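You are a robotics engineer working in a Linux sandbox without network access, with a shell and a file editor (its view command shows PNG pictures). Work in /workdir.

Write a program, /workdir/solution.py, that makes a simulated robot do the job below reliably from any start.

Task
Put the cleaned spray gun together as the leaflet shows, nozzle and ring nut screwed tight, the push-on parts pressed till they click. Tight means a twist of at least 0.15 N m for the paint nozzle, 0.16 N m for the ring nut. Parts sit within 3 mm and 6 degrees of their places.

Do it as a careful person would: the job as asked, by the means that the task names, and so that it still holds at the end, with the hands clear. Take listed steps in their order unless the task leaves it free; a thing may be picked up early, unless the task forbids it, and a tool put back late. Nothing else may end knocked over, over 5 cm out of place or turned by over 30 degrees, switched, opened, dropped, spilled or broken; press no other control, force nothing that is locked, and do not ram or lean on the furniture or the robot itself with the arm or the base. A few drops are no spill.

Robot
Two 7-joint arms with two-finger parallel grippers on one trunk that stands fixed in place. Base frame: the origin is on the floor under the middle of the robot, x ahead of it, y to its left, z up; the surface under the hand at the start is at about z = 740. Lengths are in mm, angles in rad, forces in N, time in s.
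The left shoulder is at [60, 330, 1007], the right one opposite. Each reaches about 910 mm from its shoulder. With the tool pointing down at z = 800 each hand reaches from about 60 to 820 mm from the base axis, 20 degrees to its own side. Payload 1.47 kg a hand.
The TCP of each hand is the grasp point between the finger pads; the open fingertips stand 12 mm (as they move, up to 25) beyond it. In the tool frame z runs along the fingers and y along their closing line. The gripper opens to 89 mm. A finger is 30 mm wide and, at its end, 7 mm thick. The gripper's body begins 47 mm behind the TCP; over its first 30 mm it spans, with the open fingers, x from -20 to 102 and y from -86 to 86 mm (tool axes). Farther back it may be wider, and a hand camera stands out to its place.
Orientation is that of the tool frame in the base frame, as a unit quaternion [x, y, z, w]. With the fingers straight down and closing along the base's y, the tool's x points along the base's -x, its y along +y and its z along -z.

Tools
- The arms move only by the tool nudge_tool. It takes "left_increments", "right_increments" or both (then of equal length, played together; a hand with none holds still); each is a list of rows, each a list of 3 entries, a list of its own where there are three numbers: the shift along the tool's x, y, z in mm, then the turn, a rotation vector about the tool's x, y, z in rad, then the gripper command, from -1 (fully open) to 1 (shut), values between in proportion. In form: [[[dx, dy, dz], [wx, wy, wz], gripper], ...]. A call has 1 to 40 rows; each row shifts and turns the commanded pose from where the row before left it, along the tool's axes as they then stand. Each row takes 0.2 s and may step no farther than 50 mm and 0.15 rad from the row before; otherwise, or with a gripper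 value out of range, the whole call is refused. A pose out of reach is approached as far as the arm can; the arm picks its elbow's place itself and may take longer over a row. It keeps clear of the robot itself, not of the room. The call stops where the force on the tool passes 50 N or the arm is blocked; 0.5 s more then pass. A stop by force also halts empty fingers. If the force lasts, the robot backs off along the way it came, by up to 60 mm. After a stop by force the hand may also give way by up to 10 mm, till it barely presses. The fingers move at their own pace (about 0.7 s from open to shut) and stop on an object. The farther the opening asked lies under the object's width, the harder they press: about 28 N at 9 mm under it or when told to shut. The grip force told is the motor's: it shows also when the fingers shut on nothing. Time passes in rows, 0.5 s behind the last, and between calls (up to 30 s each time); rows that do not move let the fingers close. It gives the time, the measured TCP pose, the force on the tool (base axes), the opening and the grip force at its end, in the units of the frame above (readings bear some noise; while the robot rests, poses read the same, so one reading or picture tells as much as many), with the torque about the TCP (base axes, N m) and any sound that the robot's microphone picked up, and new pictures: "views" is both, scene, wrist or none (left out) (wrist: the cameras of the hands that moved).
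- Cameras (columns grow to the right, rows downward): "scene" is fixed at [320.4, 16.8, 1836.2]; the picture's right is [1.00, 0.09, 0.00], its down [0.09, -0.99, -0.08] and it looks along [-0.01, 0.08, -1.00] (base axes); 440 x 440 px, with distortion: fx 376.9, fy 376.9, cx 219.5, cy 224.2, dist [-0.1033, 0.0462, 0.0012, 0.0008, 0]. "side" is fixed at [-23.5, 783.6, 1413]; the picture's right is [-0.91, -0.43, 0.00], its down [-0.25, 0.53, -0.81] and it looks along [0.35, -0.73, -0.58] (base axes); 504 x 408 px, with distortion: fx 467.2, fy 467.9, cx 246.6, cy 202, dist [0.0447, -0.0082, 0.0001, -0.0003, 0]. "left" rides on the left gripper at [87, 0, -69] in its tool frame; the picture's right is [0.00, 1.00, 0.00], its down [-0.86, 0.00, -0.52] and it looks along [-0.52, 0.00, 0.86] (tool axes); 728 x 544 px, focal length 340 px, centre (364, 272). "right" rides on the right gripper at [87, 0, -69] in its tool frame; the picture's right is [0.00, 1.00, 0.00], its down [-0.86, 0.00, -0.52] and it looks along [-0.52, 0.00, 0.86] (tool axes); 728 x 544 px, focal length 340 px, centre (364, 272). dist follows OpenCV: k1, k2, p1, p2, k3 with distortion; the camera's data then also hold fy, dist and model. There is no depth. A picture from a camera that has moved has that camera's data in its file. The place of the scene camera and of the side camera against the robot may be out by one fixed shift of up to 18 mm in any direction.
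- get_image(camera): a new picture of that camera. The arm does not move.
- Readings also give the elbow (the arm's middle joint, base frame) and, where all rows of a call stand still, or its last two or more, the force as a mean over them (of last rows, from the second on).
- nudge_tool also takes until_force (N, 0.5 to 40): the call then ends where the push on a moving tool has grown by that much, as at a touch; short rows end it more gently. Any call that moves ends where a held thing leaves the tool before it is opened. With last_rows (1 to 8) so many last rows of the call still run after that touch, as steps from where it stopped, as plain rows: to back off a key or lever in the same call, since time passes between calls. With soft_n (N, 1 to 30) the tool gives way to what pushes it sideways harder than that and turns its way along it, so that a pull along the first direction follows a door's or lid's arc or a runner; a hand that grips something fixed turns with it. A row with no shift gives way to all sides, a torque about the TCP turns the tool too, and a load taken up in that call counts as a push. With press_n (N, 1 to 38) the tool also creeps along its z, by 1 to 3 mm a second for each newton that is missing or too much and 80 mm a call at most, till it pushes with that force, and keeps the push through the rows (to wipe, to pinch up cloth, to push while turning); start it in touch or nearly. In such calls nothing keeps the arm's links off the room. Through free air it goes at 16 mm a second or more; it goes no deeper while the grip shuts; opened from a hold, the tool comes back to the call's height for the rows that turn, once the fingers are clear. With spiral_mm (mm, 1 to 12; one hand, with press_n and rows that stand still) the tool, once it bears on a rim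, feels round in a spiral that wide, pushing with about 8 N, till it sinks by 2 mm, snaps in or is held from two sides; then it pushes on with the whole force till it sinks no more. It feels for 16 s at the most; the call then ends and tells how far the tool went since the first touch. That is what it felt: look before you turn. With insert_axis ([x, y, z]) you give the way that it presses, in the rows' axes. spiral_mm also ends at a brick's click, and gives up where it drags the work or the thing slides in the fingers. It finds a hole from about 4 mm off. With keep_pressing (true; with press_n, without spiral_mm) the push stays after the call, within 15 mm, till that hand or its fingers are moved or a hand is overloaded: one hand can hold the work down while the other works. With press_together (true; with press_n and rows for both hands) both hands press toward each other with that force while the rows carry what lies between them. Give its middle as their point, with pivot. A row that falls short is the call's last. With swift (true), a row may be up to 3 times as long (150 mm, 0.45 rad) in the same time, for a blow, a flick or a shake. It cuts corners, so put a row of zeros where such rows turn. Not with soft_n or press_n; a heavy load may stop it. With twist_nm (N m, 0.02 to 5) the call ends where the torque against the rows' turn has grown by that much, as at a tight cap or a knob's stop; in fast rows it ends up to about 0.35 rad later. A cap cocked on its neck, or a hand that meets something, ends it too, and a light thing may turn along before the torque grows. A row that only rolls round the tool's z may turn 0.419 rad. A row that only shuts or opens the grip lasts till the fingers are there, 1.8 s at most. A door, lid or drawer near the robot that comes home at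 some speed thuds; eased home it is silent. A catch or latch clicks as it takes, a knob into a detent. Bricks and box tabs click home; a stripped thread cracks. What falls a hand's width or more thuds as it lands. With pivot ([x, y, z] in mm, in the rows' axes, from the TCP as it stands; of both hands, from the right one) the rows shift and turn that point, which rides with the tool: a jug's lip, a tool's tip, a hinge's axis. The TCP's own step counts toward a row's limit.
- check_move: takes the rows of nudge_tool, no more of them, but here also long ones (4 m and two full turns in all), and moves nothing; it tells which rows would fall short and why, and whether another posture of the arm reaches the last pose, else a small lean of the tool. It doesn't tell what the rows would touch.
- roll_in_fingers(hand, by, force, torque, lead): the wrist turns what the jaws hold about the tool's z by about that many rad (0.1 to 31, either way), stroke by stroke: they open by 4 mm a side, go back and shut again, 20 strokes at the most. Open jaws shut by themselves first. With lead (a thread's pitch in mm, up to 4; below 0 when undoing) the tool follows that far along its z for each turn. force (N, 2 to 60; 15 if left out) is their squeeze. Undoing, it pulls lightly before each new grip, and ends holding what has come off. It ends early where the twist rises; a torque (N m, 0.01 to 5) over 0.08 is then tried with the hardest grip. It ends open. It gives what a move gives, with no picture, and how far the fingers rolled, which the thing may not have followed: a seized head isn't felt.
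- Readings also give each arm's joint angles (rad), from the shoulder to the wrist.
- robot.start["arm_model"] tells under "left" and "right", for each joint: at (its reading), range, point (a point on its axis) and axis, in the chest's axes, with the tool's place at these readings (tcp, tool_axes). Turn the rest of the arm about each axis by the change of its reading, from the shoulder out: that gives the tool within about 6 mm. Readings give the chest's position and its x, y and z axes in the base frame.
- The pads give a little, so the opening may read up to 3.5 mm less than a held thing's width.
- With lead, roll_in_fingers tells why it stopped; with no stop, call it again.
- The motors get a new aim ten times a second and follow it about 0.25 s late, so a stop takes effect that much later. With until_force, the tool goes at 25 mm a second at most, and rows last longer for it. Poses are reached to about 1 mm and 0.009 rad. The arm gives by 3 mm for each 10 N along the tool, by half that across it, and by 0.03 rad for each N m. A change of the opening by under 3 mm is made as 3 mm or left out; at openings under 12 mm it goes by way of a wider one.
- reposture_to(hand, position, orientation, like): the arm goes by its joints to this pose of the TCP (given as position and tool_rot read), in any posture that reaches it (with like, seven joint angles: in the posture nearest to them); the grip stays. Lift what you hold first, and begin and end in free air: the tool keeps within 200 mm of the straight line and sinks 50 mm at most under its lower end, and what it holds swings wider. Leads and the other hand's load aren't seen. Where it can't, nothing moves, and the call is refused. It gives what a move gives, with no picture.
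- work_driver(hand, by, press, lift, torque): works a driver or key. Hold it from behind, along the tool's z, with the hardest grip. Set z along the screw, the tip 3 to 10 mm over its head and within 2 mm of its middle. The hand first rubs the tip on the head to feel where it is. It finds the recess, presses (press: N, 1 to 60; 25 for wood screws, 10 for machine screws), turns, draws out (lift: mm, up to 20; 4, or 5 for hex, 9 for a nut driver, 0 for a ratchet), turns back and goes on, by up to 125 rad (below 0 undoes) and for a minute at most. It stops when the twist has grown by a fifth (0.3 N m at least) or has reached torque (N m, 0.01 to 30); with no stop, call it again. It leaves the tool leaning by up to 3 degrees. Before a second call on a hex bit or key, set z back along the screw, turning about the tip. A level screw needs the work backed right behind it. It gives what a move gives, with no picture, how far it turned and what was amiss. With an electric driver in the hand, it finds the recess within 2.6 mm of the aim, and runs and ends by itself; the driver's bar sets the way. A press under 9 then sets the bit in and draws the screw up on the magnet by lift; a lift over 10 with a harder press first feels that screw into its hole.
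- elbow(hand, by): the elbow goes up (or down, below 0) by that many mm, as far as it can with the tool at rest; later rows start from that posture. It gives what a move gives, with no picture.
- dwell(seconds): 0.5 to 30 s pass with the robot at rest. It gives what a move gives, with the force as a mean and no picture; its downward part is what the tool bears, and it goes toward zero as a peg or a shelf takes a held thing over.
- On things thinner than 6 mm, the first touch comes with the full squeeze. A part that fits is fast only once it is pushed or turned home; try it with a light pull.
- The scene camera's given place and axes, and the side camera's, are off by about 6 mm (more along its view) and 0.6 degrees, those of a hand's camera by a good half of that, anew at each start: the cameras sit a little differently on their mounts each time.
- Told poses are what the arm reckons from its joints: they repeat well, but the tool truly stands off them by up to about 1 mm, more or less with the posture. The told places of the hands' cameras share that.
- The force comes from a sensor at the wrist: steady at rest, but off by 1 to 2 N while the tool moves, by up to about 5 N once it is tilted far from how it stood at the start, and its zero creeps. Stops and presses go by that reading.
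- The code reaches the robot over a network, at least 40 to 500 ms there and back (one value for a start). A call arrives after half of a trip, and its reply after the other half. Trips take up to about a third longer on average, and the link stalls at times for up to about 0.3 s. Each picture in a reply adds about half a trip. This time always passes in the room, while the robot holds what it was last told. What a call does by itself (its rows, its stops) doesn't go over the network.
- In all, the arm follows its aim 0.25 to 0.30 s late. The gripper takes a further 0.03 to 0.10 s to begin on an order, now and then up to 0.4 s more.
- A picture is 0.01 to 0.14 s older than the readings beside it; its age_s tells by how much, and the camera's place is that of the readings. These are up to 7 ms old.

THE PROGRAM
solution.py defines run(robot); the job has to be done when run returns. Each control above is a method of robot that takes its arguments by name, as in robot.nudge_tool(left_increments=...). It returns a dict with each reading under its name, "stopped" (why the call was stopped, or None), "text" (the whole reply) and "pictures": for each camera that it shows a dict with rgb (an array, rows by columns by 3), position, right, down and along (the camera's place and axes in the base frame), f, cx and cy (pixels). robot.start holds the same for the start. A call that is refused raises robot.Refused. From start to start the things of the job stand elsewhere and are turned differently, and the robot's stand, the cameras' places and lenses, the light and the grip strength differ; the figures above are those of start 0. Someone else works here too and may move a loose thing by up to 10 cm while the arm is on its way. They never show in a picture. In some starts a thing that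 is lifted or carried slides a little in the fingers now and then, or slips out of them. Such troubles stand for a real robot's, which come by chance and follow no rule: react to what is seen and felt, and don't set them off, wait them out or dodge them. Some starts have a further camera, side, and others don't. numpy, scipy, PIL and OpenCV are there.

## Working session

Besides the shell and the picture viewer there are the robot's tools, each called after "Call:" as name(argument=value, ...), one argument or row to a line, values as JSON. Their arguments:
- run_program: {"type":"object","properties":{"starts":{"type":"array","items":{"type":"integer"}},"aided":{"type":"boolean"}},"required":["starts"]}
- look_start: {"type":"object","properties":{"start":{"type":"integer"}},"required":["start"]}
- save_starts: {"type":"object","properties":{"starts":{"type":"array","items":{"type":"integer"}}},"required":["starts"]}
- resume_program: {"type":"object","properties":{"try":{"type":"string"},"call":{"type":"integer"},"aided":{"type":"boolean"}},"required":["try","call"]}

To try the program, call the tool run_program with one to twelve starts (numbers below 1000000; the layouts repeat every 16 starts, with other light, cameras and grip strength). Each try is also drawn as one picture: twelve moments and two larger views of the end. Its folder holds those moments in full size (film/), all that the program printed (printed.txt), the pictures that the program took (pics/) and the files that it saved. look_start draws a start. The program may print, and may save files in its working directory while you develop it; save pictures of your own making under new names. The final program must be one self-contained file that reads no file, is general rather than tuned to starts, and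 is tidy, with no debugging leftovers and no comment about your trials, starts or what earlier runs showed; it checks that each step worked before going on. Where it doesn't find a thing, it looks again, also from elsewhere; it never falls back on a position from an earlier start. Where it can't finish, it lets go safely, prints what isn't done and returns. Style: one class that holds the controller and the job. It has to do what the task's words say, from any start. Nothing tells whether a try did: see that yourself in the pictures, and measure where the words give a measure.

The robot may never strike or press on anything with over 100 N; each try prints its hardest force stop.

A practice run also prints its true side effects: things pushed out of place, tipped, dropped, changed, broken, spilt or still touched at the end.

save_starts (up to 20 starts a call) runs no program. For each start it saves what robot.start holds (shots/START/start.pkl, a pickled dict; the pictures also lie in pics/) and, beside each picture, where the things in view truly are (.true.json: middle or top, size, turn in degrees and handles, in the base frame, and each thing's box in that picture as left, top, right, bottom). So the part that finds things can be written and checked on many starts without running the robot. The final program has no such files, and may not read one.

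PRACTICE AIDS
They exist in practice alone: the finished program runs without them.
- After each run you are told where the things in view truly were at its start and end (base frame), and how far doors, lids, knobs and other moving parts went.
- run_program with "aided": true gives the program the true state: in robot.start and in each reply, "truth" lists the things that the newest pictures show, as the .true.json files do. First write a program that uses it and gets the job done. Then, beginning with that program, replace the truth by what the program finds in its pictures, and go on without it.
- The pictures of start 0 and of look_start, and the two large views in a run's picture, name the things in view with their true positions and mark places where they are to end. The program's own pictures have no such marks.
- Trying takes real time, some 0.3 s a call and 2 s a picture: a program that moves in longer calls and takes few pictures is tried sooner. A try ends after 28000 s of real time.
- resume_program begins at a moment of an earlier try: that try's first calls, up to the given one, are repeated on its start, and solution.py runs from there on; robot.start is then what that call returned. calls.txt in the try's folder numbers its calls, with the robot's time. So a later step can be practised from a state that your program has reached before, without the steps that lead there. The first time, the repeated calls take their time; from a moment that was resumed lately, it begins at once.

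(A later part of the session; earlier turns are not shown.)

```bash
cd /workdir && cat src/b_models.py src/j_job.py src/f_bench.py
```

```text
# ---------------------------------------------------------------- the gun, its bench and its parts
# Gun frame: on the table under the barrel, z up the barrel, y from the grip to the filter housing.

TABLE_HEIGHT = 740.0
CUP_AXIS = frame((0, 0, 100), (np.pi / 2, 0, 0))
GUN = [
    turned((0, 24), (20.6, 24), (20.6, 125), (11, 125), (11, 134.4), (10.4, 135), (7.6, 135), (7.6, 106), (0, 106)),
    turned((0, 47), (17, 47), (17, 75), (14.6, 75), (14.6, 84.2), (13.1, 84.2), (13.1, 48), (0, 48),
           at=frame((0, 60, 0))),
    turned((0, 52.5), (11.9, 52.5), (11.9, 69.8), (4, 69.8), (4, 78.8), (3.1, 79.7), (0, 79.7), at=frame((-56, 0, 0))),
    turned((0, 18), (11, 18), (11, 61.8), (29, 61.8), (32, 65), (32, 71.9), (19.9, 71.9), (19.9, 84), (6.5, 84),
           (5.3, 82.8), (5.3, 70), (0, 70), at=CUP_AXIS),
] + [rod(3.4, 15, 15.5, frame((x, y, 0))) for x in (-33, 33) for y in (-138, 88)]
HANDLE = frame((0, 0, 49.5), (0.16, 0, 0))
GUN_REST = [block((-45, -150, 0), (45, 100, 15)), block((-50, -8, 50), (-19, 8, 68)),
            block((-10, 19, 36), (10, 46, 51)), block((-13.5, -131, -14), (13.5, -19, 14), HANDLE),
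            block((-8, -96, 0), (8, -19, 5), frame((0, 0, 70), (0.17, 0, 0))),
            rod(8, 131, 151, HANDLE @ frame(turn=(np.pi / 2, 0, 0))), rod(24, 15, 24),
            rod(17, 30, 47, frame((0, 60, 0)))]
MATS = [block((-185, 115, 0), (120, 320, 6)), block((-180, -335, 0), (95, -205, 6))]
HOLDERS = [block((-165, 190, 0), (-135, 220, 33)), rod(4, 0, 24, frame((-150, 140, 0))),
           rod(13.5, 0, 15, frame((-150, 280, 0))), block((13, -286.3, 0), (83, -268.3, 26))] + [
    block((x + left, y - half, 0), (x + right, y + half, top - sunk))
    for x, places, inner, half, top in ((-60, (-235, -305), 5.8, 4, 23), (-144, (-263, -280), 11.4, 2, 24.5))
    for y in places for left, right, sunk in ((-inner - 4, -inner, 0), (-inner, inner, inner), (inner, inner + 4, 0))]
SCREWS = [rod(6, 0, 7, frame((x, y, 0))) for xs, ys in (((-177, 112), (123, 312)), ((-172, 87), (-327, -213)))
          for x in xs for y in ys]
NEIGHBOURS = [block((-180, 455, 0), (85, 545, 8)), block((-3, 462, 0), (73, 538, 75)),
              block((-96, 469, 0), (-34, 531, 37)), block((-164, 481, 0), (-126, 519, 31)),
              block((-190, 595, 0), (90, 900, 20)), block((-190, 685, 0), (90, 900, 200)),
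              block((0, 490, 0), (100, 950, 330), frame((140, 0, 0), (0, radians(30), 0))),
              block((200, 490, 0), (350, 950, 100))]
TABLE = [block((-230, -400, -50), (450, 950, 0))]
LEAFLET = [block((0, -210, 0), (3, 210, 302), frame((0, 0, 2), (0, radians(30), 0)))]
LEAFLET_ROOM = [block((-4, -215, 0), (60, 215, 306), frame(turn=(0, radians(30), 0))),
                block((-5, -215, 0), (198, 215, 3))]


class Part(NamedTuple):
    """A part stands on z = 0 of its own frame, with the end that goes on first at the bottom."""
    shape: list
    seat: np.ndarray    # its pose in the gun frame
    lead: float         # how far over the seat it is clear of the gun,
    guided: float       # and how far over it it may be let go
    width: float        # the diameter that is gripped,
    zone: tuple         # and the heights between which it has it
    ledge: tuple        # the height that the fingers must stay over, and how far to each side of the axis
    short: float = 0.0  # how far over the seat the fingers meet the gun


PARTS = {
    "fan knob": Part(
        [turned((4.3, 0), (11.9, 0), (11.9, 14.3), (9.6, 16.8), (0, 16.8), (0, 11), (4.3, 11))],
        frame((-56, 0, 70)), lead=10, guided=6, width=23.7, zone=(1, 14), ledge=(2, 4)),
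    "air filter": Part(
        [turned((0, 0.3), (11.8, 0.3), (11.8, 3), (11.8, 38.4), (11.8, 41.2), (0, 41.2))],
        frame((0, 60, 50)), lead=35, guided=20, width=23.6, zone=(1, 41), ledge=(29, 10), short=6.5),
    "filter cover": Part(
        [turned((15.3, 0), (18.95, 0), (18.95, 18.65), (17, 20.7), (0, 20.7), (0, 18), (15.3, 18))],
        frame((0, 60, 76)), lead=16, guided=5.5, width=37.9, zone=(1, 18), ledge=(3, 4)),
    "valve spring": Part(
        [turned((4.7, 0), (6.05, 0), (6.05, 35.6), (4.7, 35.6))],
        frame((0, 0, 105)), lead=30, guided=12, width=12.6, zone=(0, 36), ledge=(24, 10), short=7.5),
    "valve stem": Part(
        [turned((0, 0), (2.5, 0), (3.45, 1), (3.45, 24.2), (6.5, 24.2), (6.5, 32.7), (2.4, 32.7), (2.4, 49), (0, 51))],
        frame((0, 0, 117)), lead=24, guided=15, width=12.8, zone=(24, 33), ledge=(24, 2)),
    "nozzle seal": Part(
        [turned((11.55, 0.9), (12.25, 0.2), (15.25, 0.2), (15.95, 0.9), (15.95, 3.05), (15.25, 3.75), (12.25, 3.75),
                (11.55, 3.05))],
        frame((0, 0, 125)), lead=10, guided=7, width=31, zone=(0.5, 3.5), ledge=(-3, 14), short=3),
    "paint nozzle": Part(
        [turned((11.7, 0), (14.9, 0), (14.9, 13.8), (11.3, 20.3), (10.6, 24.3), (5, 30.3), (5, 40.3), (2.9, 42.2),
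                (0, 42.2), (0, 9), (11.7, 9))],
        frame((0, 0, 129)), lead=40, guided=5.8, width=29.4, zone=(0.5, 13.5), ledge=(-5, 14), short=3),
    "air baffle": Part(
        [turned((16.9, 0), (20.35, 0), (20.35, 11.8), (16.9, 11.8))],
        frame((0, 0, 125)), lead=46, guided=10, width=40.9, zone=(0.5, 11.5), ledge=(1.5, 5)),
    "air cap": Part(
        [turned((16, 0), (20.4, 0), (20.4, 3.9), (17.6, 3.9), (17.6, 29.9), (6, 29.9), (6, 26), (16, 26)),
         block((9.4, -3.75, 29.9), (16.2, 3.75, 41.4)), block((-16.2, -3.75, 29.9), (-9.4, 3.75, 41.4))],
        frame((0, 0, 137), (0, 0, np.pi / 2)), lead=34, guided=5, width=35.3, zone=(5, 29), ledge=(10, 11)),
    "ring nut": Part(
        [turned((22, 0), (26.65, 0), (26.65, 28.5), (18.35, 28.5), (18.35, 25), (22, 25))],
        frame((0, 0, 116.5)), lead=63, guided=9, width=53.4, zone=(1, 25), ledge=(6, 4), short=6),
    "cup gasket": Part(
        [turned((20.8, 0.4), (28.95, 0.4), (28.95, 4.6), (20.8, 4.6))],
        CUP_AXIS @ frame((0, 0, 72)), lead=12, guided=9.2, width=4.2, zone=(0.5, 4.5), ledge=(-4.5, 14), short=7.5),
    "suction tube": Part(
        [turned((3, 0.4), (5.05, 0.4), (5.05, 13.1), (5.05, 16.8), (5.05, 99.6), (3, 99.6))],
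        CUP_AXIS @ frame((0, 0, 72)), lead=12, guided=6, width=10.1, zone=(28, 58), ledge=(25, 30)),
    "tube strainer": Part(
        [turned((6.5, 0), (9.5, 0), (10.5, 1), (10.5, 12.5), (10.5, 24.1), (6.5, 28.1), (0, 28.1), (0, 12), (5.5, 12),
                (5.5, 1))],
        CUP_AXIS @ frame((0, 0, 160)), lead=12, guided=6, width=21, zone=(1, 24), ledge=(-20, 4)),
}
SEAL, CAP, GASKET, TUBE, STRAINER = "nozzle seal", "air cap", "cup gasket", "suction tube", "tube strainer"
# The opening with which the fingers bear on each part that is pressed home.
PUSH_ON = {"fan knob": 0, "filter cover": 0, SEAL: 24.5, GASKET: 46, "suction tube": 0, "tube strainer": 0}
PITCH = {"paint nozzle": 1.0, "ring nut": 2.0}
TIGHT = 0.22        # N m, with a margin over the 0.15 and 0.16 that are asked for
SQUASHED = 16.5     # the seal's width in a firm grip
PINCH = frame((0, 2.5, fingertip(4.2) + 25), (np.pi / 2, 0, 0))    # the gasket, held by its two faces
WALL = frame((-4, 24.7, 1.8), (np.pi, 0, 0))    # where the fingers' corners take it when it lies flat
SLACK = ("air filter", "valve spring", "valve stem")      # these have play in their seats
ENDS_ALIKE = ("air filter", "valve spring", SEAL, "air baffle", GASKET)
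COLLAR = [turned((6.5, 0), (9.5, 0), (10.5, 1), (10.5, 12.5), (5.5, 12.5), (5.5, 1))]    # the strainer's coloured end
MESH = [turned((0, 12.5), (10.5, 12.5), (10.5, 24.1), (6.5, 28.1), (0, 28.1))]
DARK_BAND = {"suction tube": 15.0, "tube strainer": 6.0}    # its height; it tells the part's two ends apart
IN_HOLDER = {"nozzle seal": frame((-150, 280, 15)), "cup gasket": frame((48, -274.8, 35), (np.pi / 2, 0, 0)),
             "suction tube": frame((-60, -220, 22.5), (np.pi / 2, 0, 0)),
             "tube strainer": frame((-144, -260, 24), (np.pi / 2, 0, 0))}
# Ranges of hue, saturation, brightness against the table's, and contrast to the surroundings.
GREY = (-60, 300), (0, 0.35), (0, 9), (0.25, 9)
PALE = (-60, 300), (0, 0.35), (0.45, 9), (0, 9)
BRASS = (27, 58), (0.66, 1), (0.25, 9), (0, 9)
TINTS = {
    "fan knob": ((7, 29), (0.62, 1), (0.5, 9), (0, 9)),
    "filter cover": ((172, 198), (0.28, 1), (0.1, 9), (0, 9)),
    "nozzle seal": ((-12, 8), (0.58, 1), (0.3, 9), (0, 9)),
    "air baffle": ((210, 236), (0.42, 1), (0.1, 9), (0, 9)),
    "ring nut": ((-60, 300), (0, 0.4), (0, 0.55), (0, 9)),
    "cup gasket": ((100, 145), (0.4, 1), (0.1, 9), (0, 9)),
    "tube strainer": ((242, 280), (0.22, 1), (0.15, 9), (0, 9)),
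    "paint nozzle": BRASS, "air cap": BRASS,
    "air filter": GREY, "valve spring": GREY, "valve stem": GREY, "suction tube": GREY,
}


def length_of(name):
    return max(bounds(kind, figures)[1, 2] for kind, _, figures in PARTS[name].shape)


def radius_of(name):
    return norm(skin(name)[:, :2], axis=1).max()


def leeway_of(name):
    """How far over its seat a part may stand before it is made fast."""
    if name in PITCH:
        return PARTS[name].guided - 1
    return PARTS[name].guided + 3 * (name == GASKET) if name in PUSH_ON else 2.5


def middle_of(name, pose):
    return apply(pose, length_of(name) / 2 * UP)


def is_seated(name, pose, leeway):
    """Whether a pose in the frame of the seat is on it, or no more than the leeway over it."""
    x, y, height = middle_of(name, pose) - length_of(name) / 2 * UP
    tilt = np.degrees(angle_between(pose[:3, 2], UP))
    yaw = np.degrees(wrap(np.arctan2(pose[1, 0], pose[0, 0]), np.pi))
    allowed = 16 if name in (SEAL, GASKET) and leeway > 3 else 8 if name in SLACK else 5
    return -2.5 < height < leeway and np.hypot(x, y) < 2.5 and tilt < allowed and (name != CAP or abs(yaw) < 4.5)


def reversed_pose(name, pose):
    return pose @ frame(length_of(name) * UP, (np.pi, 0, 0))


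@lru_cache(None)
def skin(name):
    """Points all over a part."""
    found = []
    for solid in PARTS[name].shape:
        if solid[0] == "block":
            found.append(surface([solid], 4))
            continue
        for corner, following in zip(solid[2], np.roll(solid[2], -1, 0)):
            rings = np.linspace(corner, following, int(norm(following - corner) / 4) + 1, endpoint=False)
            found += [r * circle(48) + z * UP for r, z in rings if r > 0]
    return np.vstack(found)


def lowered(name, pose, floor):
    """A part's pose, let down onto a packed floor."""
    for _ in range(3):
        pose = shifted(pose, -distances(floor, apply(pose, skin(name)), 30).min() * UP)
    return pose


def overhang(name, pose, floor):
    """How far a part's middle is beyond all its points of contact with a packed floor, and which way."""
    points = apply(pose, skin(name))
    gaps = distances(floor, points, 30)
    ways = circle(24)
    reach = ((points - middle_of(name, pose))[gaps < gaps.min() + 1.0] @ ways.T).max(0)
    return -reach.min(), ways[reach.argmin()]


def rests(name, pose, floor):
    return overhang(name, pose, floor)[0] < 1 + 0.22 * length_of(name) * (abs(pose[2, 2]) < 0.7)


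def tipped(name, pose, floor):
    """The pose that a part comes to by tipping over the edge that it stands on."""
    way = overhang(name, pose, floor)[1]
    for _ in range(14):
        middle = middle_of(name, pose)
        pose = lowered(name, frame(middle, 0.05 * np.cross(UP, way)) @ shifted(pose, -middle), floor)
        points = apply(pose, skin(name))
        if (distances(floor, points[(points - middle) @ way > 4.5], 2) < 0.5).any():
            break
    return pose

    # ------------------------------------------------------------ the job

    def set_up(self):
        """Find the gun, learn how both cameras sit, and look the bench over."""
        self.take_over("left")
        self.grip("left", OPEN)
        for position in ((420, 100), (420, -50), (420, 300), (520, 100)):
            self.reposture("left", (*position, 1060), LOOKING)
            view = self.look("left")
            self.gun, score = self.find_gun(view)
            if score > 0.3:
                break
        else:
            raise Setback("the gun isn't in sight")
        for hand in HANDS:
            self.take_over(hand)
            self.go(hand, [pointing_down(self.gun[:3, 3] + 320 * UP, 0)])
            gun = self.calibrate(hand)
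            if hand == "left":
                self.gun = gun
                self.find_leaflet(dict(view, pose=view["told"] @ self.correction[hand]))
            else:
                self.offset[hand] = self.gun[:3, 3] - gun[:3, 3]
        self.strayed = dict.fromkeys(PARTS)
        self.search()

    def find(self, name):
        """Make sure of a part's whereabouts; one that was last seen over its seat may have dropped onto it."""
        last = self.strayed.get(name)
        if last is not None and self.over_its_seat(name, last):
            self.travel(self.hand, backed(self.over_seat(self.hand, name, length_of(name), OPEN), RETREAT + 10))
            self.grip(self.hand, OPEN)
            with suppress(Setback):
                self.check_seat(self.hand, name, leeway_of(name))
        self.search()
        if name in self.strayed:
            pose = self.search_gun(name)
            if pose is None:
                self.vain_searches += 1
                raise Setback("it isn't to be found")
            self.loose[name] = pose
            del self.strayed[name]

    def regroup(self):
        """After a setback: see whether the hand still has its part, and lift it clear."""
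        hand, hold = self.hand, self.hold
        view = self.look(hand)
        try:
            if hold and hold.name == SEAL:
                self.check_grip()
            elif hold:
                self.held_in(view)
        except Setback:
            self.grip(hand, max(self.width(hand), PARTS[hold.name].width) + 9)
        if not self.hold and self.aim[hand][2, 3] < HIGH:
            self.move(hand, [backed(self.aim[hand], 30)], 15)

    def mount(self, name):
        """Get one part onto the gun and fast, each time taking the step that its state asks for."""
        self.doubted, self.misses, self.failed, self.vain_searches = [], [], [], 0
        self.laid_down = self.clicked = False
        setback = "it takes too many steps"
        for _ in range(STEPS):
            try:
                if name in self.fitted:
                    return self.make_fast(self.hand, name)
                if self.hold:
                    self.put_on(self.hand)
                elif name in self.strayed or set(self.strayed) - self.sought:
                    self.find(name)
                elif name == SEAL:
                    self.pick_seal()
                else:
                    self.pick(name)
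            except Setback as error:
                setback = error
                print('SETBACK', name, error)
                self.regroup()
                if self.vain_searches == 3:
                    break
        raise Setback(f"{name}: {setback}")

    def stand_clear(self):
        """Set down what is still held and take both hands away."""
        if self.hold:
            try:
                self.lay_down(self.hand)
            except Setback:
                self.regroup()
        if self.hold:
            tool = self.aim[self.hand]
            self.move(self.hand, [shifted(tool, (TABLE_HEIGHT - tool[2, 3]) * UP)], 3, until_force=3)
            self.let_go(self.hand)
        for hand in (self.hand, HANDS[self.hand == "left"]):
            self.park(hand)

    def assemble(self):
        """Do the whole job, or as much of it as can be done, and say how far it got."""
        try:
            self.set_up()
            for name in PARTS:
                self.mount(name)
                self.done.append(name)
            print("The spray gun is put together.")
        except Setback as error:
            print(f"Stopped ({error}). Not done: {', '.join(name for name in PARTS if name not in self.done)}.")
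        self.stand_clear()

    # ------------------------------------------------------------ the gun

    def find_gun(self, view):
        guesses = [frame(spot, yaw * UP) @ frame((0, y, 0)) for spot in teal_spots(view)
                   for yaw in radians([0, -15, 15, -30, 30]) for y in (-50, 0, 50)]
        return stand_on_table(GUN + GUN_REST, guesses, view)

    def find_leaflet(self, view):
        """Find the leaflet that stands behind the gun, to keep clear of it."""
        guesses = [self.gun @ frame((x, y, 0), yaw * UP) for x in (120, 180, 240) for y in range(-150, 101, 50)
                   for yaw in radians(np.arange(-24, 25, 4))]
        pose, score = stand_on_table(LEAFLET, guesses, view)
        self.leaflet = placed(LEAFLET_ROOM, pose) if score > 0.3 else []

    def calibrate(self, hand):
        """Look at the gun from round about, to learn where it stands and how the camera sits on its mount."""
        sightings, forward = [], []
        ahead = self.bearing(hand, pointing_down(self.gun[:3, 3], 0))
        goals = [pointing_down(self.gun[:3, 3] + (0, y, 215), 0, LOOKING) for y in (-110, 110)]
        goals += [pointing_down(self.gun[:3, 3] + 195 * UP, ahead + azimuth, lean) @ frame((40 * lean, 0, 0)) for
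                  azimuth, lean in radians([(0, 0), (60, 25), (120, 0), (120, 25), (-60, 25), (-120, 0), (-120, 25)])]
        for goal in goals:
            self.move(hand, [goal])
            view = self.look(hand)
            forward.append(self.bias[hand][2] / view["told"][2, 2])
            pose = slide(GUN, self.gun, view, 24, cover=placed(GUN_REST, self.gun))[0]
            pose = fit(GUN, pose, [view], (10, 10, 10, 0.03, 0.03, 0.03), placed(GUN_REST, pose),
                       (6, 4, 3, 2, 1.5, 1.5))
            if support(GUN, pose, [view], placed(GUN_REST, pose))[0] > 0.35:
                sightings.append((view["told"], inv(view["pose"]) @ pose))
        if len(sightings) < 4:
            raise Setback("the gun isn't seen clearly")
        self.camera[hand] = MOUNT @ frame(np.median(forward) * UP)
        self.correction[hand], gun = hand_eye(sightings, self.gun)
        return gun
```

```bash
cd /workdir && cat src/g_finding.py src/e_controller.py
```

```text
    # ------------------------------------------------------------ finding the parts

    def cover(self, without=None):
        """What may hide a part."""
        shape = placed(GUN + GUN_REST[1:] + HOLDERS, self.gun)
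        for name, pose in {**self.loose, **self.fitted}.items():
            if name != without:
                shape += placed(PARTS[name].shape, pose)
        return shape

    def in_holder(self, name, pose):
        if name not in IN_HOLDER:
            return False
        home = self.gun @ IN_HOLDER[name]
        return norm(middle_of(name, home) - middle_of(name, pose)) < 8 and abs(pose[:3, 2] @ home[:3, 2]) > 0.97

    def over_its_seat(self, name, pose):
        x, y, height = apply(inv(self.gun @ PARTS[name].seat), middle_of(name, pose))
        return np.hypot(x, y) < 15 and height > -5

    def lies_free(self, name):
        return not self.in_holder(name, self.loose[name]) and not self.over_its_seat(name, self.loose[name])

    def ground(self):
        """What parts rest on, packed; the gun's base is drawn in a little, as they also lie against its sides."""
        return packed(placed(TABLE + MATS + HOLDERS + [block((-43, -148, 0), (43, 98, 15))], self.gun))

    def resting_poses(self, name, pose):
        """Yield poses near one in which a part may rest, each with the tilt that it leaves open."""
        middle, axis, floor = middle_of(name, pose), pose[:3, 2], self.ground()

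        def set_along(direction):
            return frame(middle, swing(axis, direction * np.sign(axis @ direction))) @ shifted(pose, -middle)

        if self.in_holder(name, pose):
            home = self.gun @ IN_HOLDER[name]
            level = shifted(set_along(home[:3, 2]), (middle_of(name, home) - middle) * UP)
            yield level, 0.03 if name == GASKET else 0.005
            return
        for way, tilt in [(set_along(UP), 0.001)] * int(abs(axis[2]) > 0.8) + [(pose, 0.1)]:
            resting = lowered(name, way, floor)
            if abs(resting[2, 3] - way[2, 3]) < 7:
                yield resting, tilt
                if tilt < 0.1 and overhang(name, resting, floor)[0] > -3:
                    yield tipped(name, resting, floor), 0.04

    def locate(self, name, pose, views):
        """The pose of a part that lies about as given, and the views' support for it, less if it couldn't rest so."""
        shape, cover, floor = PARTS[name].shape, self.cover(name), self.ground()
        if name == CAP:
            pose = horns_found(pose, views)
        pose = fit(shape, pose, views, (4, 4, 1, 0.1, 0.1, 0.15), cover, (4, 3, 2))
        found, props = [], packed(self.obstacles(name))
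        for resting, tilt in self.resting_poses(name, pose):
            resting = fit(shape, resting, views, (4, 4, 0.1, tilt, tilt, 0.1), cover, (3, 2, 1.5))
            doubt = 0.03 * (tilt == 0.1 and abs(resting[2, 2]) > 0.8)
            if not rests(name, resting, floor) and not self.in_holder(name, resting):
                doubt += 0.05 if distances(props, apply(resting, skin(name)), 3).min() < 2.5 else 0.12
            found.append((resting, support(shape, resting, views, cover)[0] - doubt))
        if not found:
            pose = fit(shape, pose, views, (4, 4, 4, 0.15, 0.15, 0.15), cover)
            found.append((pose, support(shape, pose, views, cover)[0] - 0.1))
        return max(found, key=lambda item: item[1])

    def spots(self, names, views):
        """For each part, the places on the bench at which the views agree best on its colour."""
        grid = np.stack(np.meshgrid(np.arange(-228, 350, 3.0), np.arange(-398, 560, 3.0), 16), -1)[:, :, 0]
        points = apply(self.gun, grid.reshape(-1, 3))
        cover = hull(self.cover(), 2) + placed(SCREWS + NEIGHBOURS, self.gun) + self.leaflet
        votes, voters = np.zeros((len(names), len(points))), np.full(len(points), 0.3)
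        for view in views:
            weights = 1 - norm(points[:, :2] - view["pose"][:2, 3], axis=1) / 330
            near = np.flatnonzero(weights > 0)
            pixels = project(view, points[near])[0]
            seen = in_sight(view, onto_level(view, pixels, self.gun[2, 3] + 2), cover, 20)
            near, pixels = near[seen], pixels[seen]
            voters[near] += weights[near]
            votes[:, near] += weights[near] * [tinted(view, TINTS[name], pixels) for name in names]
        found = {}
        for name, shares in zip(names, votes / voters):
            size = radius_of(name) + max(radius_of(name), length_of(name) / 2)
            least = 0.02 if TINTS[name] is GREY else 0.1
            found[name] = points[peaks(shares.reshape(grid.shape[:2]) ** 2, size / 9, 11, least)]
        return found

    def perches(self, name, views):
        """The places on the gun at which the views agree best on a part's colour."""
        grid = np.stack(np.meshgrid(np.arange(-80, 60, 4.0), np.arange(-190, 100, 4.0), np.arange(24, 190, 4.0)), -1)
        points = apply(self.gun, grid.reshape(-1, 3))
        gaps = distances(packed(self.obstacles(name)), points, 40)
        near = np.flatnonzero((gaps > 3) & (gaps < 40))
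        votes, voters = np.zeros(len(points)), np.ones(len(points))
        for view in views:
            seen = near[in_sight(view, points[near], self.cover(name))]
            voters[seen] += 1
            votes[seen] += tinted(view, TINTS[name], project(view, points[seen])[0])
        return points[peaks((votes / voters).reshape(grid.shape[:3]) ** 4, 1.5, 7, 0.1)]

    def guesses(self, name, spot, ways):
        """The poses of a part that lies in some ways about a spot; by the gun's base, both on it and beside it."""
        floors = [self.ground()]
        if distances(packed(placed(GUN_REST[:1], self.gun)), spot[None], 25)[0] < 25:
            floors.append(packed(placed(TABLE + MATS, self.gun)))
        return [lowered(name, shifted(attitude, spot - apply(attitude, skin(name))[:, 2].min() * UP), floor)
                for floor in floors for attitude in ways]

    def recognise(self, name, guesses, views):
        """How well the nearest views show a part near one of the guesses, in outline and colour, and its pose."""
        shape, middle = PARTS[name].shape, middle_of(name, guesses[0])
        cover = [solid for solid in self.cover(name) if distances(packed([solid]), middle[None], 110)[0] < 110]
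        around = middle + surface([block((-12, -12, 12), (12, 12, 13))], 12)
        views = sorted(views, key=lambda view: norm(view["pose"][:2, 3] - middle[:2])
                       + 300 * (1 - in_sight(view, around, cover, 30).mean()))[:3]
        reach = 10 + max(length_of(name), 2 * radius_of(name)) / 8
        swept = [sweep(shape[:1], guess, views, reach, cover) for guess in guesses]
        others, table = packed(self.obstacles(name)[len(hull(GUN[:4])):]), packed(placed(TABLE, self.gun))
        last = self.gun @ PARTS[name].seat if self.strayed[name] is None else self.strayed[name]
        found = [(0.0, guesses[0])]
        best = sorted(swept, key=lambda item: -item[1])[:20]
        best[3:] = sorted(best[3:], key=lambda item: -item[1] - overlap(name, item[0], views, cover) / 2)
        for guess, _ in best[:5] + swept[:1] * (len(swept) > 5):
            pose, score = self.locate(name, guess, views)
            pose = right_way_round(name, pose, last, views)
            points = apply(pose, skin(name))
            seen, share = sum(in_sight(view, points, cover).mean() for view in views), overlap(name, pose, views, cover)
            borne = distances(table, middle_of(name, pose)[None] * (1, 1, 0) + (TABLE_HEIGHT - 20) * UP, 1)[0] < 0
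            free = distances(others, points, 1).min() > -3
            if borne and free and seen > 0.5 and (share > 0.1 or TINTS[name] is GREY):
                found.append((score + share / 2 + 0.04 * (pose[2, 2] > 0.8), pose))
        return max(found, key=lambda item: item[0])

    def overlook(self, hand, point):
        """A view of the bench from high over a point, or as near to that as the arm and the leaflet allow."""
        x, y, _ = self.gun[:3, 3]
        eye = np.clip(point[0], 322, x + 190), np.clip(point[1], y - 330, y + 400), TABLE_HEIGHT + 320
        tool = pointing_down((0, 0, 0), 0, np.interp(eye[0], (322, 400), (0, LOOKING)))
        with suppress(Setback):
            self.travel(hand, shifted(tool, eye - (tool @ MOUNT)[:3, 3]))
        if self.opening[hand] < OPEN:
            self.grip(hand, OPEN)
        view = self.look(hand)
        table = apply(self.gun, list(product(range(-220, 150, 12), range(-390, 440, 12), [0])))
        table = table[in_sight(view, table, placed(GUN + GUN_REST + MATS, self.gun))]
        if len(table) > 20:
            self.grey[hand] = np.median(sample(view["rgb"], project(view, table)[0]), axis=0)
            view["tints"] = tints(view, self.grey[hand])
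        return view

    def miss(self, name, pose):
        """Note that a part isn't where it was thought to be."""
        self.loose.pop(name, None)
        self.strayed[name] = pose
        self.misses.append((name, middle_of(name, pose)))
        self.failed.append((self.hand, self.tool(self.hand)))

    def times_missed(self, name, pose):
        return sum(other == name and norm(place - middle_of(name, pose)) < 12 for other, place in self.misses)

    def moved_parts(self, view, point):
        """The loose parts round a point that a view doesn't show in their places; they now count as missing."""
        moved = []
        for name, pose in self.loose.items():
            near = norm(middle_of(name, pose) - point) < 200
            if near and self.doubted.count(name) < 2:
                cover = self.cover(name)
                if in_sight(view, apply(pose, skin(name)), cover, 30).mean() > 0.6:
                    score = slide(PARTS[name].shape, pose, view, 4, cover=cover)[1]
                    print('   watch', name, '%.2f' % score)
                    moved += [name] * int(score < (0.15 if name == "valve spring" else 0.26))
        self.strayed.update({name: self.loose.pop(name) for name in moved})
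        self.doubted += moved
        return moved

    def watch(self, view, point):
        """Break off if a part round a point has been moved."""
        if self.moved_parts(view, point):
            raise Setback("something has been moved")

    def identify(self, views):
        """Find missing parts in some views; parts of one colour share out the places so that they suit best."""
        def candidate(name, guesses):
            score, pose = self.recognise(name, guesses, views)
            print('   candidate', name, '%.2f' % score, middle_of(name, pose) - self.gun[:3, 3], pose[:3, 2])
            return score - 0.08 * self.times_missed(name, pose), name, pose

        def candidates(name, spots):
            found = [item for item in unmoved if item[1] == name]
            found += [candidate(name, self.guesses(name, spot, attitudes(name))) for spot in spots]
            if self.strayed[name] is not None and all(score < 0.85 for score, _, _ in found):
                props = packed(self.obstacles(name) + placed(HOLDERS + GUN_REST[:1], self.gun))
                near = distances(props, spots, 99) < np.hypot(radius_of(name), length_of(name) / 2) + 5
                found += [candidate(name, self.guesses(name, spot, leanings(name))) for spot in spots[near][:3]]
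            return found

        def merit(choice):
            places = [middle_of(name, pose) for _, name, pose in choice if pose is not None]
            return sum(score for score, _, _ in choice) - sum(norm(a - b) < 20 for a, b in combinations(places, 2))

        def accept(choice):
            for _, name, pose in sorted(choice, key=lambda item: item[0]):
                if pose is not None:
                    self.loose[name] = pose
                    self.strayed.pop(name, None)

        unmoved = [candidate(name, [pose]) for name, pose in self.strayed.items() if pose is not None]
        unmoved += [candidate(name, [self.gun @ pose]) for name, pose in IN_HOLDER.items() if name in self.strayed]
        accept([item for item in unmoved if item[0] > 0.8])
        for grey in (False, True):
            names = [name for name in self.strayed if (TINTS[name] is GREY) == grey]
            spots = self.spots(names, views) if names else {}
            for tint in dict.fromkeys(TINTS[name] for name in names):
                options = [[(0.45, name, None)] + candidates(name, spots[name])
                           for name in names if TINTS[name] == tint]
                accept(max(product(*options), key=merit))

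    def lookouts(self):
        """Yield lists of points to look down from: round the last known places, then over the whole bench."""
        if all(pose is not None for pose in self.strayed.values()):
            yield [middle_of(name, pose) + offset for name, pose in self.strayed.items()
                   for offset in ((80, 0, 0), (-50, 80, 0), (-50, -80, 0))]
        yield apply(self.gun, list(product((120, -110), (400, 250, 100, -80, -250), [0])))
        yield apply(self.gun, list(product((190, 10, -170), (330, 170, 10, -160, -330), [0])))

    def search(self):
        """Look for the missing parts, ever more widely, and for those that they may have knocked aside."""
        for points in self.lookouts():
            if not self.strayed:
                break
            views, lost = [], [name for name, pose in self.strayed.items() if pose is not None]
            for point in sorted(points, key=lambda point: point[1], reverse=self.hand == "left"):
                hand = "left" if point[1] > 120 else "right" if point[1] < -120 else self.hand
                views.append(self.overlook(hand, point))
                self.moved_parts(views[-1], point)
            self.identify(views)
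            knocked = {other for name in lost if name in self.loose for other in self.neighbours(name)} - set(lost)
            if knocked:
                self.strayed.update({name: self.loose.pop(name) for name in PARTS if name in knocked})
                self.identify(views)
        self.sought = set(self.strayed)

    def search_gun(self, name):
        """Look for a part that has fallen on the gun and come to rest there."""
        views = [self.overlook(self.hand, point)
                 for point in apply(self.gun, [(80, -20, 0), (-50, -110, 0), (-50, 90, 0)])]
        views += self.views_round(self.hand, apply(self.gun, (0, 0, 100)))
        found = [(0.56, None)]
        for spot in self.perches(name, views):
            guesses = [shifted(attitude, spot - down * UP) for attitude in attitudes(name) for down in (0, 7, 14)]
            score, pose = self.recognise(name, guesses, views)
            print('   perch', name, '%.2f' % score, middle_of(name, pose) - self.gun[:3, 3], pose[:3, 2])
            found.append((score - 0.08 * self.times_missed(name, pose), pose))
        return max(found, key=lambda item: item[0])[1]


class Hold(NamedTuple):
    """A part in the fingers; poses are in the tool frame."""
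    name: str
    pose: np.ndarray
    seen: np.ndarray    # as a picture alone gives it, less surely along the line of sight
    score: float        # how well that picture agreed


class Setback(Exception):
    """A step didn't work out."""


class Assembler:
    """Drives both arms and puts the spray gun together."""

    def __init__(self, robot):
        self.robot = robot
        self.reading = dict(robot.start)
        self.arm_model = robot.start["arm_model"]
        self.bias = {hand: np.zeros(3) for hand in HANDS}
        self.aim = {hand: self.tool(hand) for hand in HANDS}
        self.opening = {hand: OPEN for hand in HANDS}
        self.camera = {hand: MOUNT for hand in HANDS}
        self.correction = {hand: np.eye(4) for hand in HANDS}
        self.offset = {hand: np.zeros(3) for hand in HANDS}
        self.grey = {hand: np.float32([128, 128, 128]) for hand in HANDS}
        self.parked = set()
        self.hand = "left"      # the hand at work
        self.hold = None
        self.tries = 0          # how often the part may yet be offered to the gun in this hold
        self.clicked = self.laid_down = False
        self.gun = None
        self.leaflet = []
        self.loose = {}         # poses of the parts on the bench
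        self.strayed = {}       # where the missing ones were last known
        self.sought = set()     # those of them that the last search didn't find
        self.doubted = []       # the parts that have seemed moved of late
        self.misses = []        # and the places at which the fingers have missed them
        self.failed = []        # hands and their poses that haven't worked for this part
        self.vain_searches = 0
        self.fitted = {}        # poses of the parts on the gun
        self.done = []

    # ------------------------------------------------------------ readings

    def call(self, name, **arguments):
        """Call a control of the robot, keep its readings and listen for a click."""
        try:
            reply = getattr(self.robot, name)(**arguments)
        except self.robot.Refused as refusal:
            raise Setback(f"{name} was refused: {refusal}") from refusal
        self.reading.update(reply)
        self.clicked |= any(sound in str(reply.get("heard")) for sound in ("snap", "click"))
        return reply

    def tool(self, hand):
        turn = Rotation.from_quat(self.reading[hand + "_tool_rot"]).as_rotvec()
        return frame(self.reading[hand + "_position"] + self.bias[hand], turn)

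    def width(self, hand):
        return self.reading[hand + "_grip_width"]

    def force(self, hand):
        return np.array(self.reading[hand + "_contact_force"])

    def look(self, hand):
        """A view from the hand's camera, whose pose also gives the best reading of the tool's."""
        picture = self.call("get_image", camera=hand)["pictures"][hand]
        view = make_view(picture, self.offset[hand], self.camera[hand], self.correction[hand], self.width(hand))
        view["tints"] = tints(view, self.grey[hand])
        self.aim[hand] = view["tool"]
        self.bias[hand] = view["tool"][:3, 3] - self.reading[hand + "_position"]
        return view

    # ------------------------------------------------------------ motion

    def wrist(self, hand, tool):
        """Where the wrist is, from the shoulder."""
        return apply(tool, (0, 0, -247)) - self.arm_model[hand]["point"][0] - self.reading["chest position"]

    def bearing(self, hand, tool):
        x, y, _ = self.wrist(hand, tool)
        return np.arctan2(y, x)

    def grip_command(self, hand):
        return float(np.clip(1 - 2 * self.opening[hand] / OPEN, -1, 1))

    def path(self, hand, waypoints, step, turn_step):
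        """Poses through the waypoints, turning the way round that keeps the wrist off its stop."""
        wrist = np.sign(self.arm_model[hand]["axis"][6][2]) * self.reading[hand + "_joint angles"][6]
        poses = [self.aim[hand]]
        for goal in waypoints:
            start = poses[-1]
            (lean0, azimuth0), (lean1, azimuth1) = lean_and_azimuth(start), lean_and_azimuth(goal)
            swept = wrap(self.bearing(hand, goal) - self.bearing(hand, start))
            turn = wrap(azimuth1 - azimuth0)
            if abs(turn) > 0.3:
                turn = wrap(wrist + turn - swept) - wrist + swept
            wrist += turn - swept
            shift = goal[:3, 3] - start[:3, 3]
            count = int(np.ceil(max(norm(shift) / step, (abs(turn) + norm(lean1 - lean0)) / turn_step, 0.5)))
            poses += [frame(start[:3, 3] + t * shift, lean0 + t * (lean1 - lean0))
                      @ pointing_down((0, 0, 0), azimuth0 + t * turn) for t in np.arange(1, count + 1) / count]
            if count > 2 and goal is not waypoints[-1]:
                poses.append(goal)
        return poses

    def rows(self, hand, poses):
        changes = [inv(a) @ b for a, b in zip(poses, poses[1:])]
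        return [[change[:3, 3].tolist(), turn_of(change).tolist(), self.grip_command(hand)] for change in changes]

    def reachable(self, hand, waypoints):
        rows = self.rows(hand, self.path(hand, waypoints, 150.0, 0.5))
        try:
            return "every row is in reach" in self.robot.check_move(**{hand + "_increments": rows})["text"]
        except self.robot.Refused:
            return False

    def move(self, hand, waypoints, step=45.0, **options):
        """Go through the waypoints; tells whether the hand got to the last."""
        self.parked.discard(hand)
        for _ in range(3):
            rows = self.rows(hand, self.path(hand, waypoints, step, 0.14))
            for first in range(0, len(rows), 40):
                reply = self.call("nudge_tool", **{hand + "_increments": rows[first:first + 40]}, **options)
                if reply["stopped"]:
                    break
            if self.hold or "left the tool" not in str(reply["stopped"]):
                break
            self.aim[hand] = self.tool(hand)
        goal, tool = waypoints[-1], self.tool(hand)
        miss = inv(goal) @ tool
        arrived = not reply["stopped"] and norm(miss[:3, 3]) < 6 and norm(turn_of(miss)) < 0.04
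        self.aim[hand] = goal if arrived else tool
        return arrived

    def shift(self, hand, by):
        """One step of the commanded pose, which the hand needn't follow; tells whether it ran to its end."""
        poses = self.aim[hand], shifted(self.aim[hand], by)
        stopped = self.call("nudge_tool", **{hand + "_increments": self.rows(hand, poses)})["stopped"]
        self.aim[hand] = self.tool(hand) if stopped else poses[1]
        return not stopped or not self.hold and "left the tool" in stopped

    def grip(self, hand, width):
        self.opening[hand] = width
        self.call("nudge_tool", **{hand + "_increments": self.rows(hand, [np.eye(4)] * 2)})
        return self.width(hand)

    def reposture(self, hand, position, lean=0.0):
        """Go to a pose high over the table; by the joints if there is a way, for a raised elbow and a free wrist."""
        goal = pointing_down(position, 0.0, lean)
        sense = np.sign(self.arm_model[hand]["axis"][0][2])
        like = [sense * self.bearing(hand, goal), -0.7, 0.0, 2.4, 0.0, 1.2, 0.0]
        for _ in range(2):
            with suppress(Setback):
                self.call("reposture_to", hand=hand, position=list(map(float, position)), like=like,
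                          orientation=Rotation.from_matrix(goal[:3, :3]).as_quat().tolist())
                break
            self.move(hand, [goal])
        self.aim[hand] = self.tool(hand)
        self.parked.discard(hand)

    def park(self, hand):
        if hand not in self.parked:
            self.move(hand, [raised(self.aim[hand], 1070)])
            self.reposture(hand, (380, 420 if hand == "left" else -400, 1090))
            self.parked.add(hand)
```

```bash
cd /workdir && grep -n "def clearance" -A32 src/a_geometry.py; grep -n "def fingertip" -A12 src/a_geometry.py; cat tmp/t87.py; cat tmp/rp.py; cat tmp/res.py; cat devbase.py
```

```text
284:def clearance(solids, tools, width, limit=8.0):
285-    """How near the hand comes to packed solids at any of the poses, up to a limit."""
286-    for tool in tools:
287-        for points, margin in hand_points(round(width)):
288-            limit = min(limit, distances(solids, apply(tool, points), limit + margin).min() - margin)
289-            if limit < 0:
290-                return limit
291-    return limit
292-
293-
294-def fingertip_edges(width):
295-    """Points along the edges of the finger ends, dense enough for the smallest posts."""
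296-    tip = fingertip(width)
297-    rim = [(x, tip) for x in np.linspace(-15, 15, 16)] + [(x, tip - z) for x in (-15, 15) for z in range(2, 16, 2)]
298-    return np.array([(x, side * (width / 2 + y), z) for x, z in rim for y in (0, 4, 8) for side in (-1, 1)])
256:def fingertip(width):
257-    """How far the fingertips stand beyond the TCP; they swing on links of 55 mm."""
258-    return np.sqrt(55.0 ** 2 - (width / 2 - 8.9) ** 2) - 30.0
259-
260-
261-def fingers(width, margin=0.0):
262-    """Pads, their backs and the links, in the tool frame."""
263-    tip, pad = fingertip(width), width / 2
264-    blocks = [((-15, pad, tip - 46), (15, pad + 8, tip)), ((-13, pad, tip - 46), (13, pad + 15, tip - 9)),
265-              ((-16, pad - 6, -50), (16, pad + 24, tip - 40)), ((-8, pad, -80), (8, 0.75 * pad + 56, tip - 58))]
266-    return [block(np.subtract(low, margin), np.add(high, margin), frame(turn=(0, 0, side)))
267-            for low, high in blocks for side in (0, np.pi)]
268-
--
294:def fingertip_edges(width):
295-    """Points along the edges of the finger ends, dense enough for the smallest posts."""
296-    tip = fingertip(width)
297-    rim = [(x, tip) for x in np.linspace(-15, 15, 16)] + [(x, tip - z) for x in (-15, 15) for z in range(2, 16, 2)]
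298-    return np.array([(x, side * (width / 2 + y), z) for x, z in rim for y in (0, 4, 8) for side in (-1, 1)])
exec(open('/workdir/tmp/rp.py').read())
j=load('/workdir/runs/076_start101/my/ck_knob.ck'); j.failed=[]; j.misses=[]
for name in ('fan knob','filter cover','air cap','ring nut','paint nozzle'):
  old=j.loose[name]
  for xy in ((120,-120),(-60,200),(-120,-60)):
    j.loose[name]=lowered(name,frame(j.gun[:3,3]+(*xy,length_of(name)+10),(np.pi,0,0)),j.ground())
    for ld in (False,True):
        j.laid_down=ld
        print(name,xy,ld,[(round(c,1),o[0],round(lean_of(o[1])),round(lean_of(o[3]))) for c,o in islice(j.grasps(name,False),2)], [j.free_spot(h,name)-j.gun[:3,3] for h in HANDS])
  j.loose[name]=old
# offline replay of a run's own pictures, with the calibration of a dev run on the same start
import sys,pickle,time,glob,json
exec(compile(''.join(open(f).read() for f in sorted(glob.glob('/workdir/src/[a-y]_*.py'))),'src','exec'))
np.set_printoptions(suppress=True,precision=2,linewidth=170)
class Fake:
    start=pickle.load(open('/workdir/shots/0/start.pkl','rb'))
class Off(Assembler):
    def take_over(s,h): s.hand=h
    def reachable(s,h,w): return True
def load(ck):
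    j=Off(Fake()); j.__dict__.update(pickle.load(open(ck,'rb'))); return j
def pic(j,run,n,width=OPEN):
    f=glob.glob(f'/workdir/runs/{run}/pics/{n:03d}_*.png')[0]; h=f.split('_')[-1][:-4]
    p=json.load(open(f[:-4]+'.json')); p['rgb']=cv2.imread(f)[:,:,::-1]
    v=make_view(p,j.offset[h],j.camera[h],j.correction[h],width); v['tints']=tints(v,j.grey[h]); return v
def draw(views,shapes,centre,size=70,zoom=4,out='/workdir/tmp/o.png',cover=()):
    ims=[]
    for v in views:
        c=np.int32(project(v,np.array(centre))[0]); o=np.clip(c-size,0,np.array([728,544])-2*size)
        im=cv2.resize(np.uint8(v['rgb'][o[1]:o[1]+2*size,o[0]:o[0]+2*size,::-1]),None,fx=zoom,fy=zoom,interpolation=cv2.INTER_CUBIC)
        for s,col in zip(shapes,[(255,0,255),(0,255,255),(0,0,255),(255,255,0)]):
            for p in outline(v,s,cover,1.5)[1]: cv2.circle(im,tuple(np.int32((p-o+0.5)*zoom)),1,col,-1)
        ims.append(im)
    while len(ims)%3 and len(ims)>3: ims.append(0*ims[0])
    cv2.imwrite(out,np.vstack([np.hstack(ims[i:i+3]) for i in range(0,len(ims),3)]))
def show(j,name,pose,tag=''): print(tag,name,middle_of(name,pose)-j.gun[:3,3],pose[:3,2])
def dev(run,n):
    f=glob.glob(f'/workdir/runs/{run}/my/{n:03d}*.pkl')[0]; d=pickle.load(open(f,'rb')); p=d['pic']; p['rgb']=cv2.imread(f[:-4]+'.png')[:,:,::-1]
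    v=make_view(p,d['offset'],d['camera'],d['correction'],d['width']); v['tints']=tints(v,d['grey']); v['d']=d; return v
exec(open('/workdir/tmp/full.py').read().split('def run(')[0])
def run(robot):
    j=Full(robot)
    try:
        j.restore(RESUME[0]); j.reading=dict(robot.start); j.done=list(j.fitted); j.parked=set(); j.sought=set(); j.hold=None
        for h in HANDS: j.bias[h]=np.zeros(3); j.aim[h]=j.tool(h); j.opening[h]=j.width(h); j.look(h)
        j.hand=min(HANDS,key=lambda h:j.aim[h][2,3])
        name=[n for n in PARTS if n not in j.done][0]; j.loose.pop(name,None); j.strayed[name]=shifted(j.gun@PARTS[name].seat,(20,0,0))
        j.move(j.hand,[raised(j.aim[j.hand],1000)])
        for name in PARTS:
            if name not in j.done and name.split()[1] not in RESUME[1:]: j.mount(name); j.done.append(name)
            elif name not in j.done: break
        j.stand_clear()
    except Exception: traceback.print_exc(file=sys.stdout)
    print('END t=%.0f real=%.0f'%(j.reading['time'],time.time()-j.t0))
    sys.stdout=j.out
    L=[l.strip()[:90] for l in open('log.txt') if l.startswith(('SETBACK','Stopped','The spray','END','Traceback'))]
    print(' | '.join(dict.fromkeys(L)).replace('SETBACK ','')[-500:])
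RESUME=['/workdir/runs/076_start101/my/ck_knob.ck','filter']
import os,pickle,sys,time,traceback
np.set_printoptions(suppress=True,precision=2,linewidth=200)
class Dev(Assembler):
    n=0; calls=0; verbose=True
    def __init__(s,robot):
        s.out=sys.stdout; sys.stdout=open('log.txt','w',buffering=1); os.makedirs('my',exist_ok=True); s.t0=time.time()
        robot.start.setdefault('arm_model',None)
        super().__init__(robot)
    def look(s,hand,tag=''):
        v=super().look(hand); p=s.reading['pictures'][hand]; s.truth=s.reading.get('truth'); s.n+=1
        q=dict(p); q['rgb']=None
        tag=tag or '_'+sys._getframe(1).f_code.co_name+'_'+getattr(s,'now','')
        name=f'my/{s.n:03d}{tag}'
        cv2.imwrite(name+'.png',np.asarray(p['rgb'])[:,:,::-1])
        pickle.dump(dict(pic=q,truth=s.truth,hand=hand,width=s.width(hand),offset=s.offset[hand],camera=s.camera[hand],correction=s.correction[hand],gun=s.gun,tool=s.tool(hand),loose=dict(s.loose),fitted=dict(s.fitted),held=tuple(s.hold) if s.hold else None,leaflet=s.leaflet,grey=s.grey[hand]),open(name+'.pkl','wb'))
        if s.verbose: print('look',hand,name,'bias',s.bias[hand])
        v['n']=s.n
        return v
    def call(s,name,**k):
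        r=super().call(name,**k); s.calls+=1
        if name not in('get_image',):
            import re
            extra=[l for l in r['text'].split('\n') if not re.match(r'(time|left|right|chest|stops so far)[ _:]',l) and l.strip()]
            if extra: print('   >>',name,' | '.join(extra)[:400])
        return r
    def reachable(s,h,w):
        s.calls+=1; ok=super().reachable(h,w)
        if not ok: print('unreachable',h,[(p[:3,3].round().tolist(),np.degrees(lean_and_azimuth(p)[1]).round()) for p in w[-3:]])
        return ok
    def checkpoint(s,name):
        s.call('dwell',seconds=0.5)
        pickle.dump({k:v for k,v in s.__dict__.items() if k not in('robot','out','reading')},open(f'my/ck_{name}.ck','wb'));print('CHECKPOINT',name,s.calls,s.reading['time'])
    def restore(s,f):
        s.__dict__.update(pickle.load(open(f,'rb')));s.t0=time.time()
    def true(s,name,show=True):
        t=[t for t in s.truth or [] if t['name']==name]
        if t and show: print('TRUTH',name,np.array(t[0]['centre'])-s.gun[:3,3],'foot/top',np.array(t[0]['foot_top_z'])-740,'tilt',t[0]['tilt'],'yaw',t[0]['yaw'])
        return t[0] if t else None
    def move(s,h,w,*a,**k):
        ok=super().move(h,w,*a,**k)
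        if s.verbose or not ok: print('move',h,ok,w[-1][:3,3],s.tool(h)[:3,3]-w[-1][:3,3],s.force(h),k or '',s.reading['stopped'] or '',s.reading[h+'_joint angles'] if not ok else '')
        return ok
    def grip(s,h,w):
        r=super().grip(h,w)
        if s.verbose: print('grip',h,round(w,1),r,s.reading[h+'_grasp_force'],s.force(h))
        return r
```

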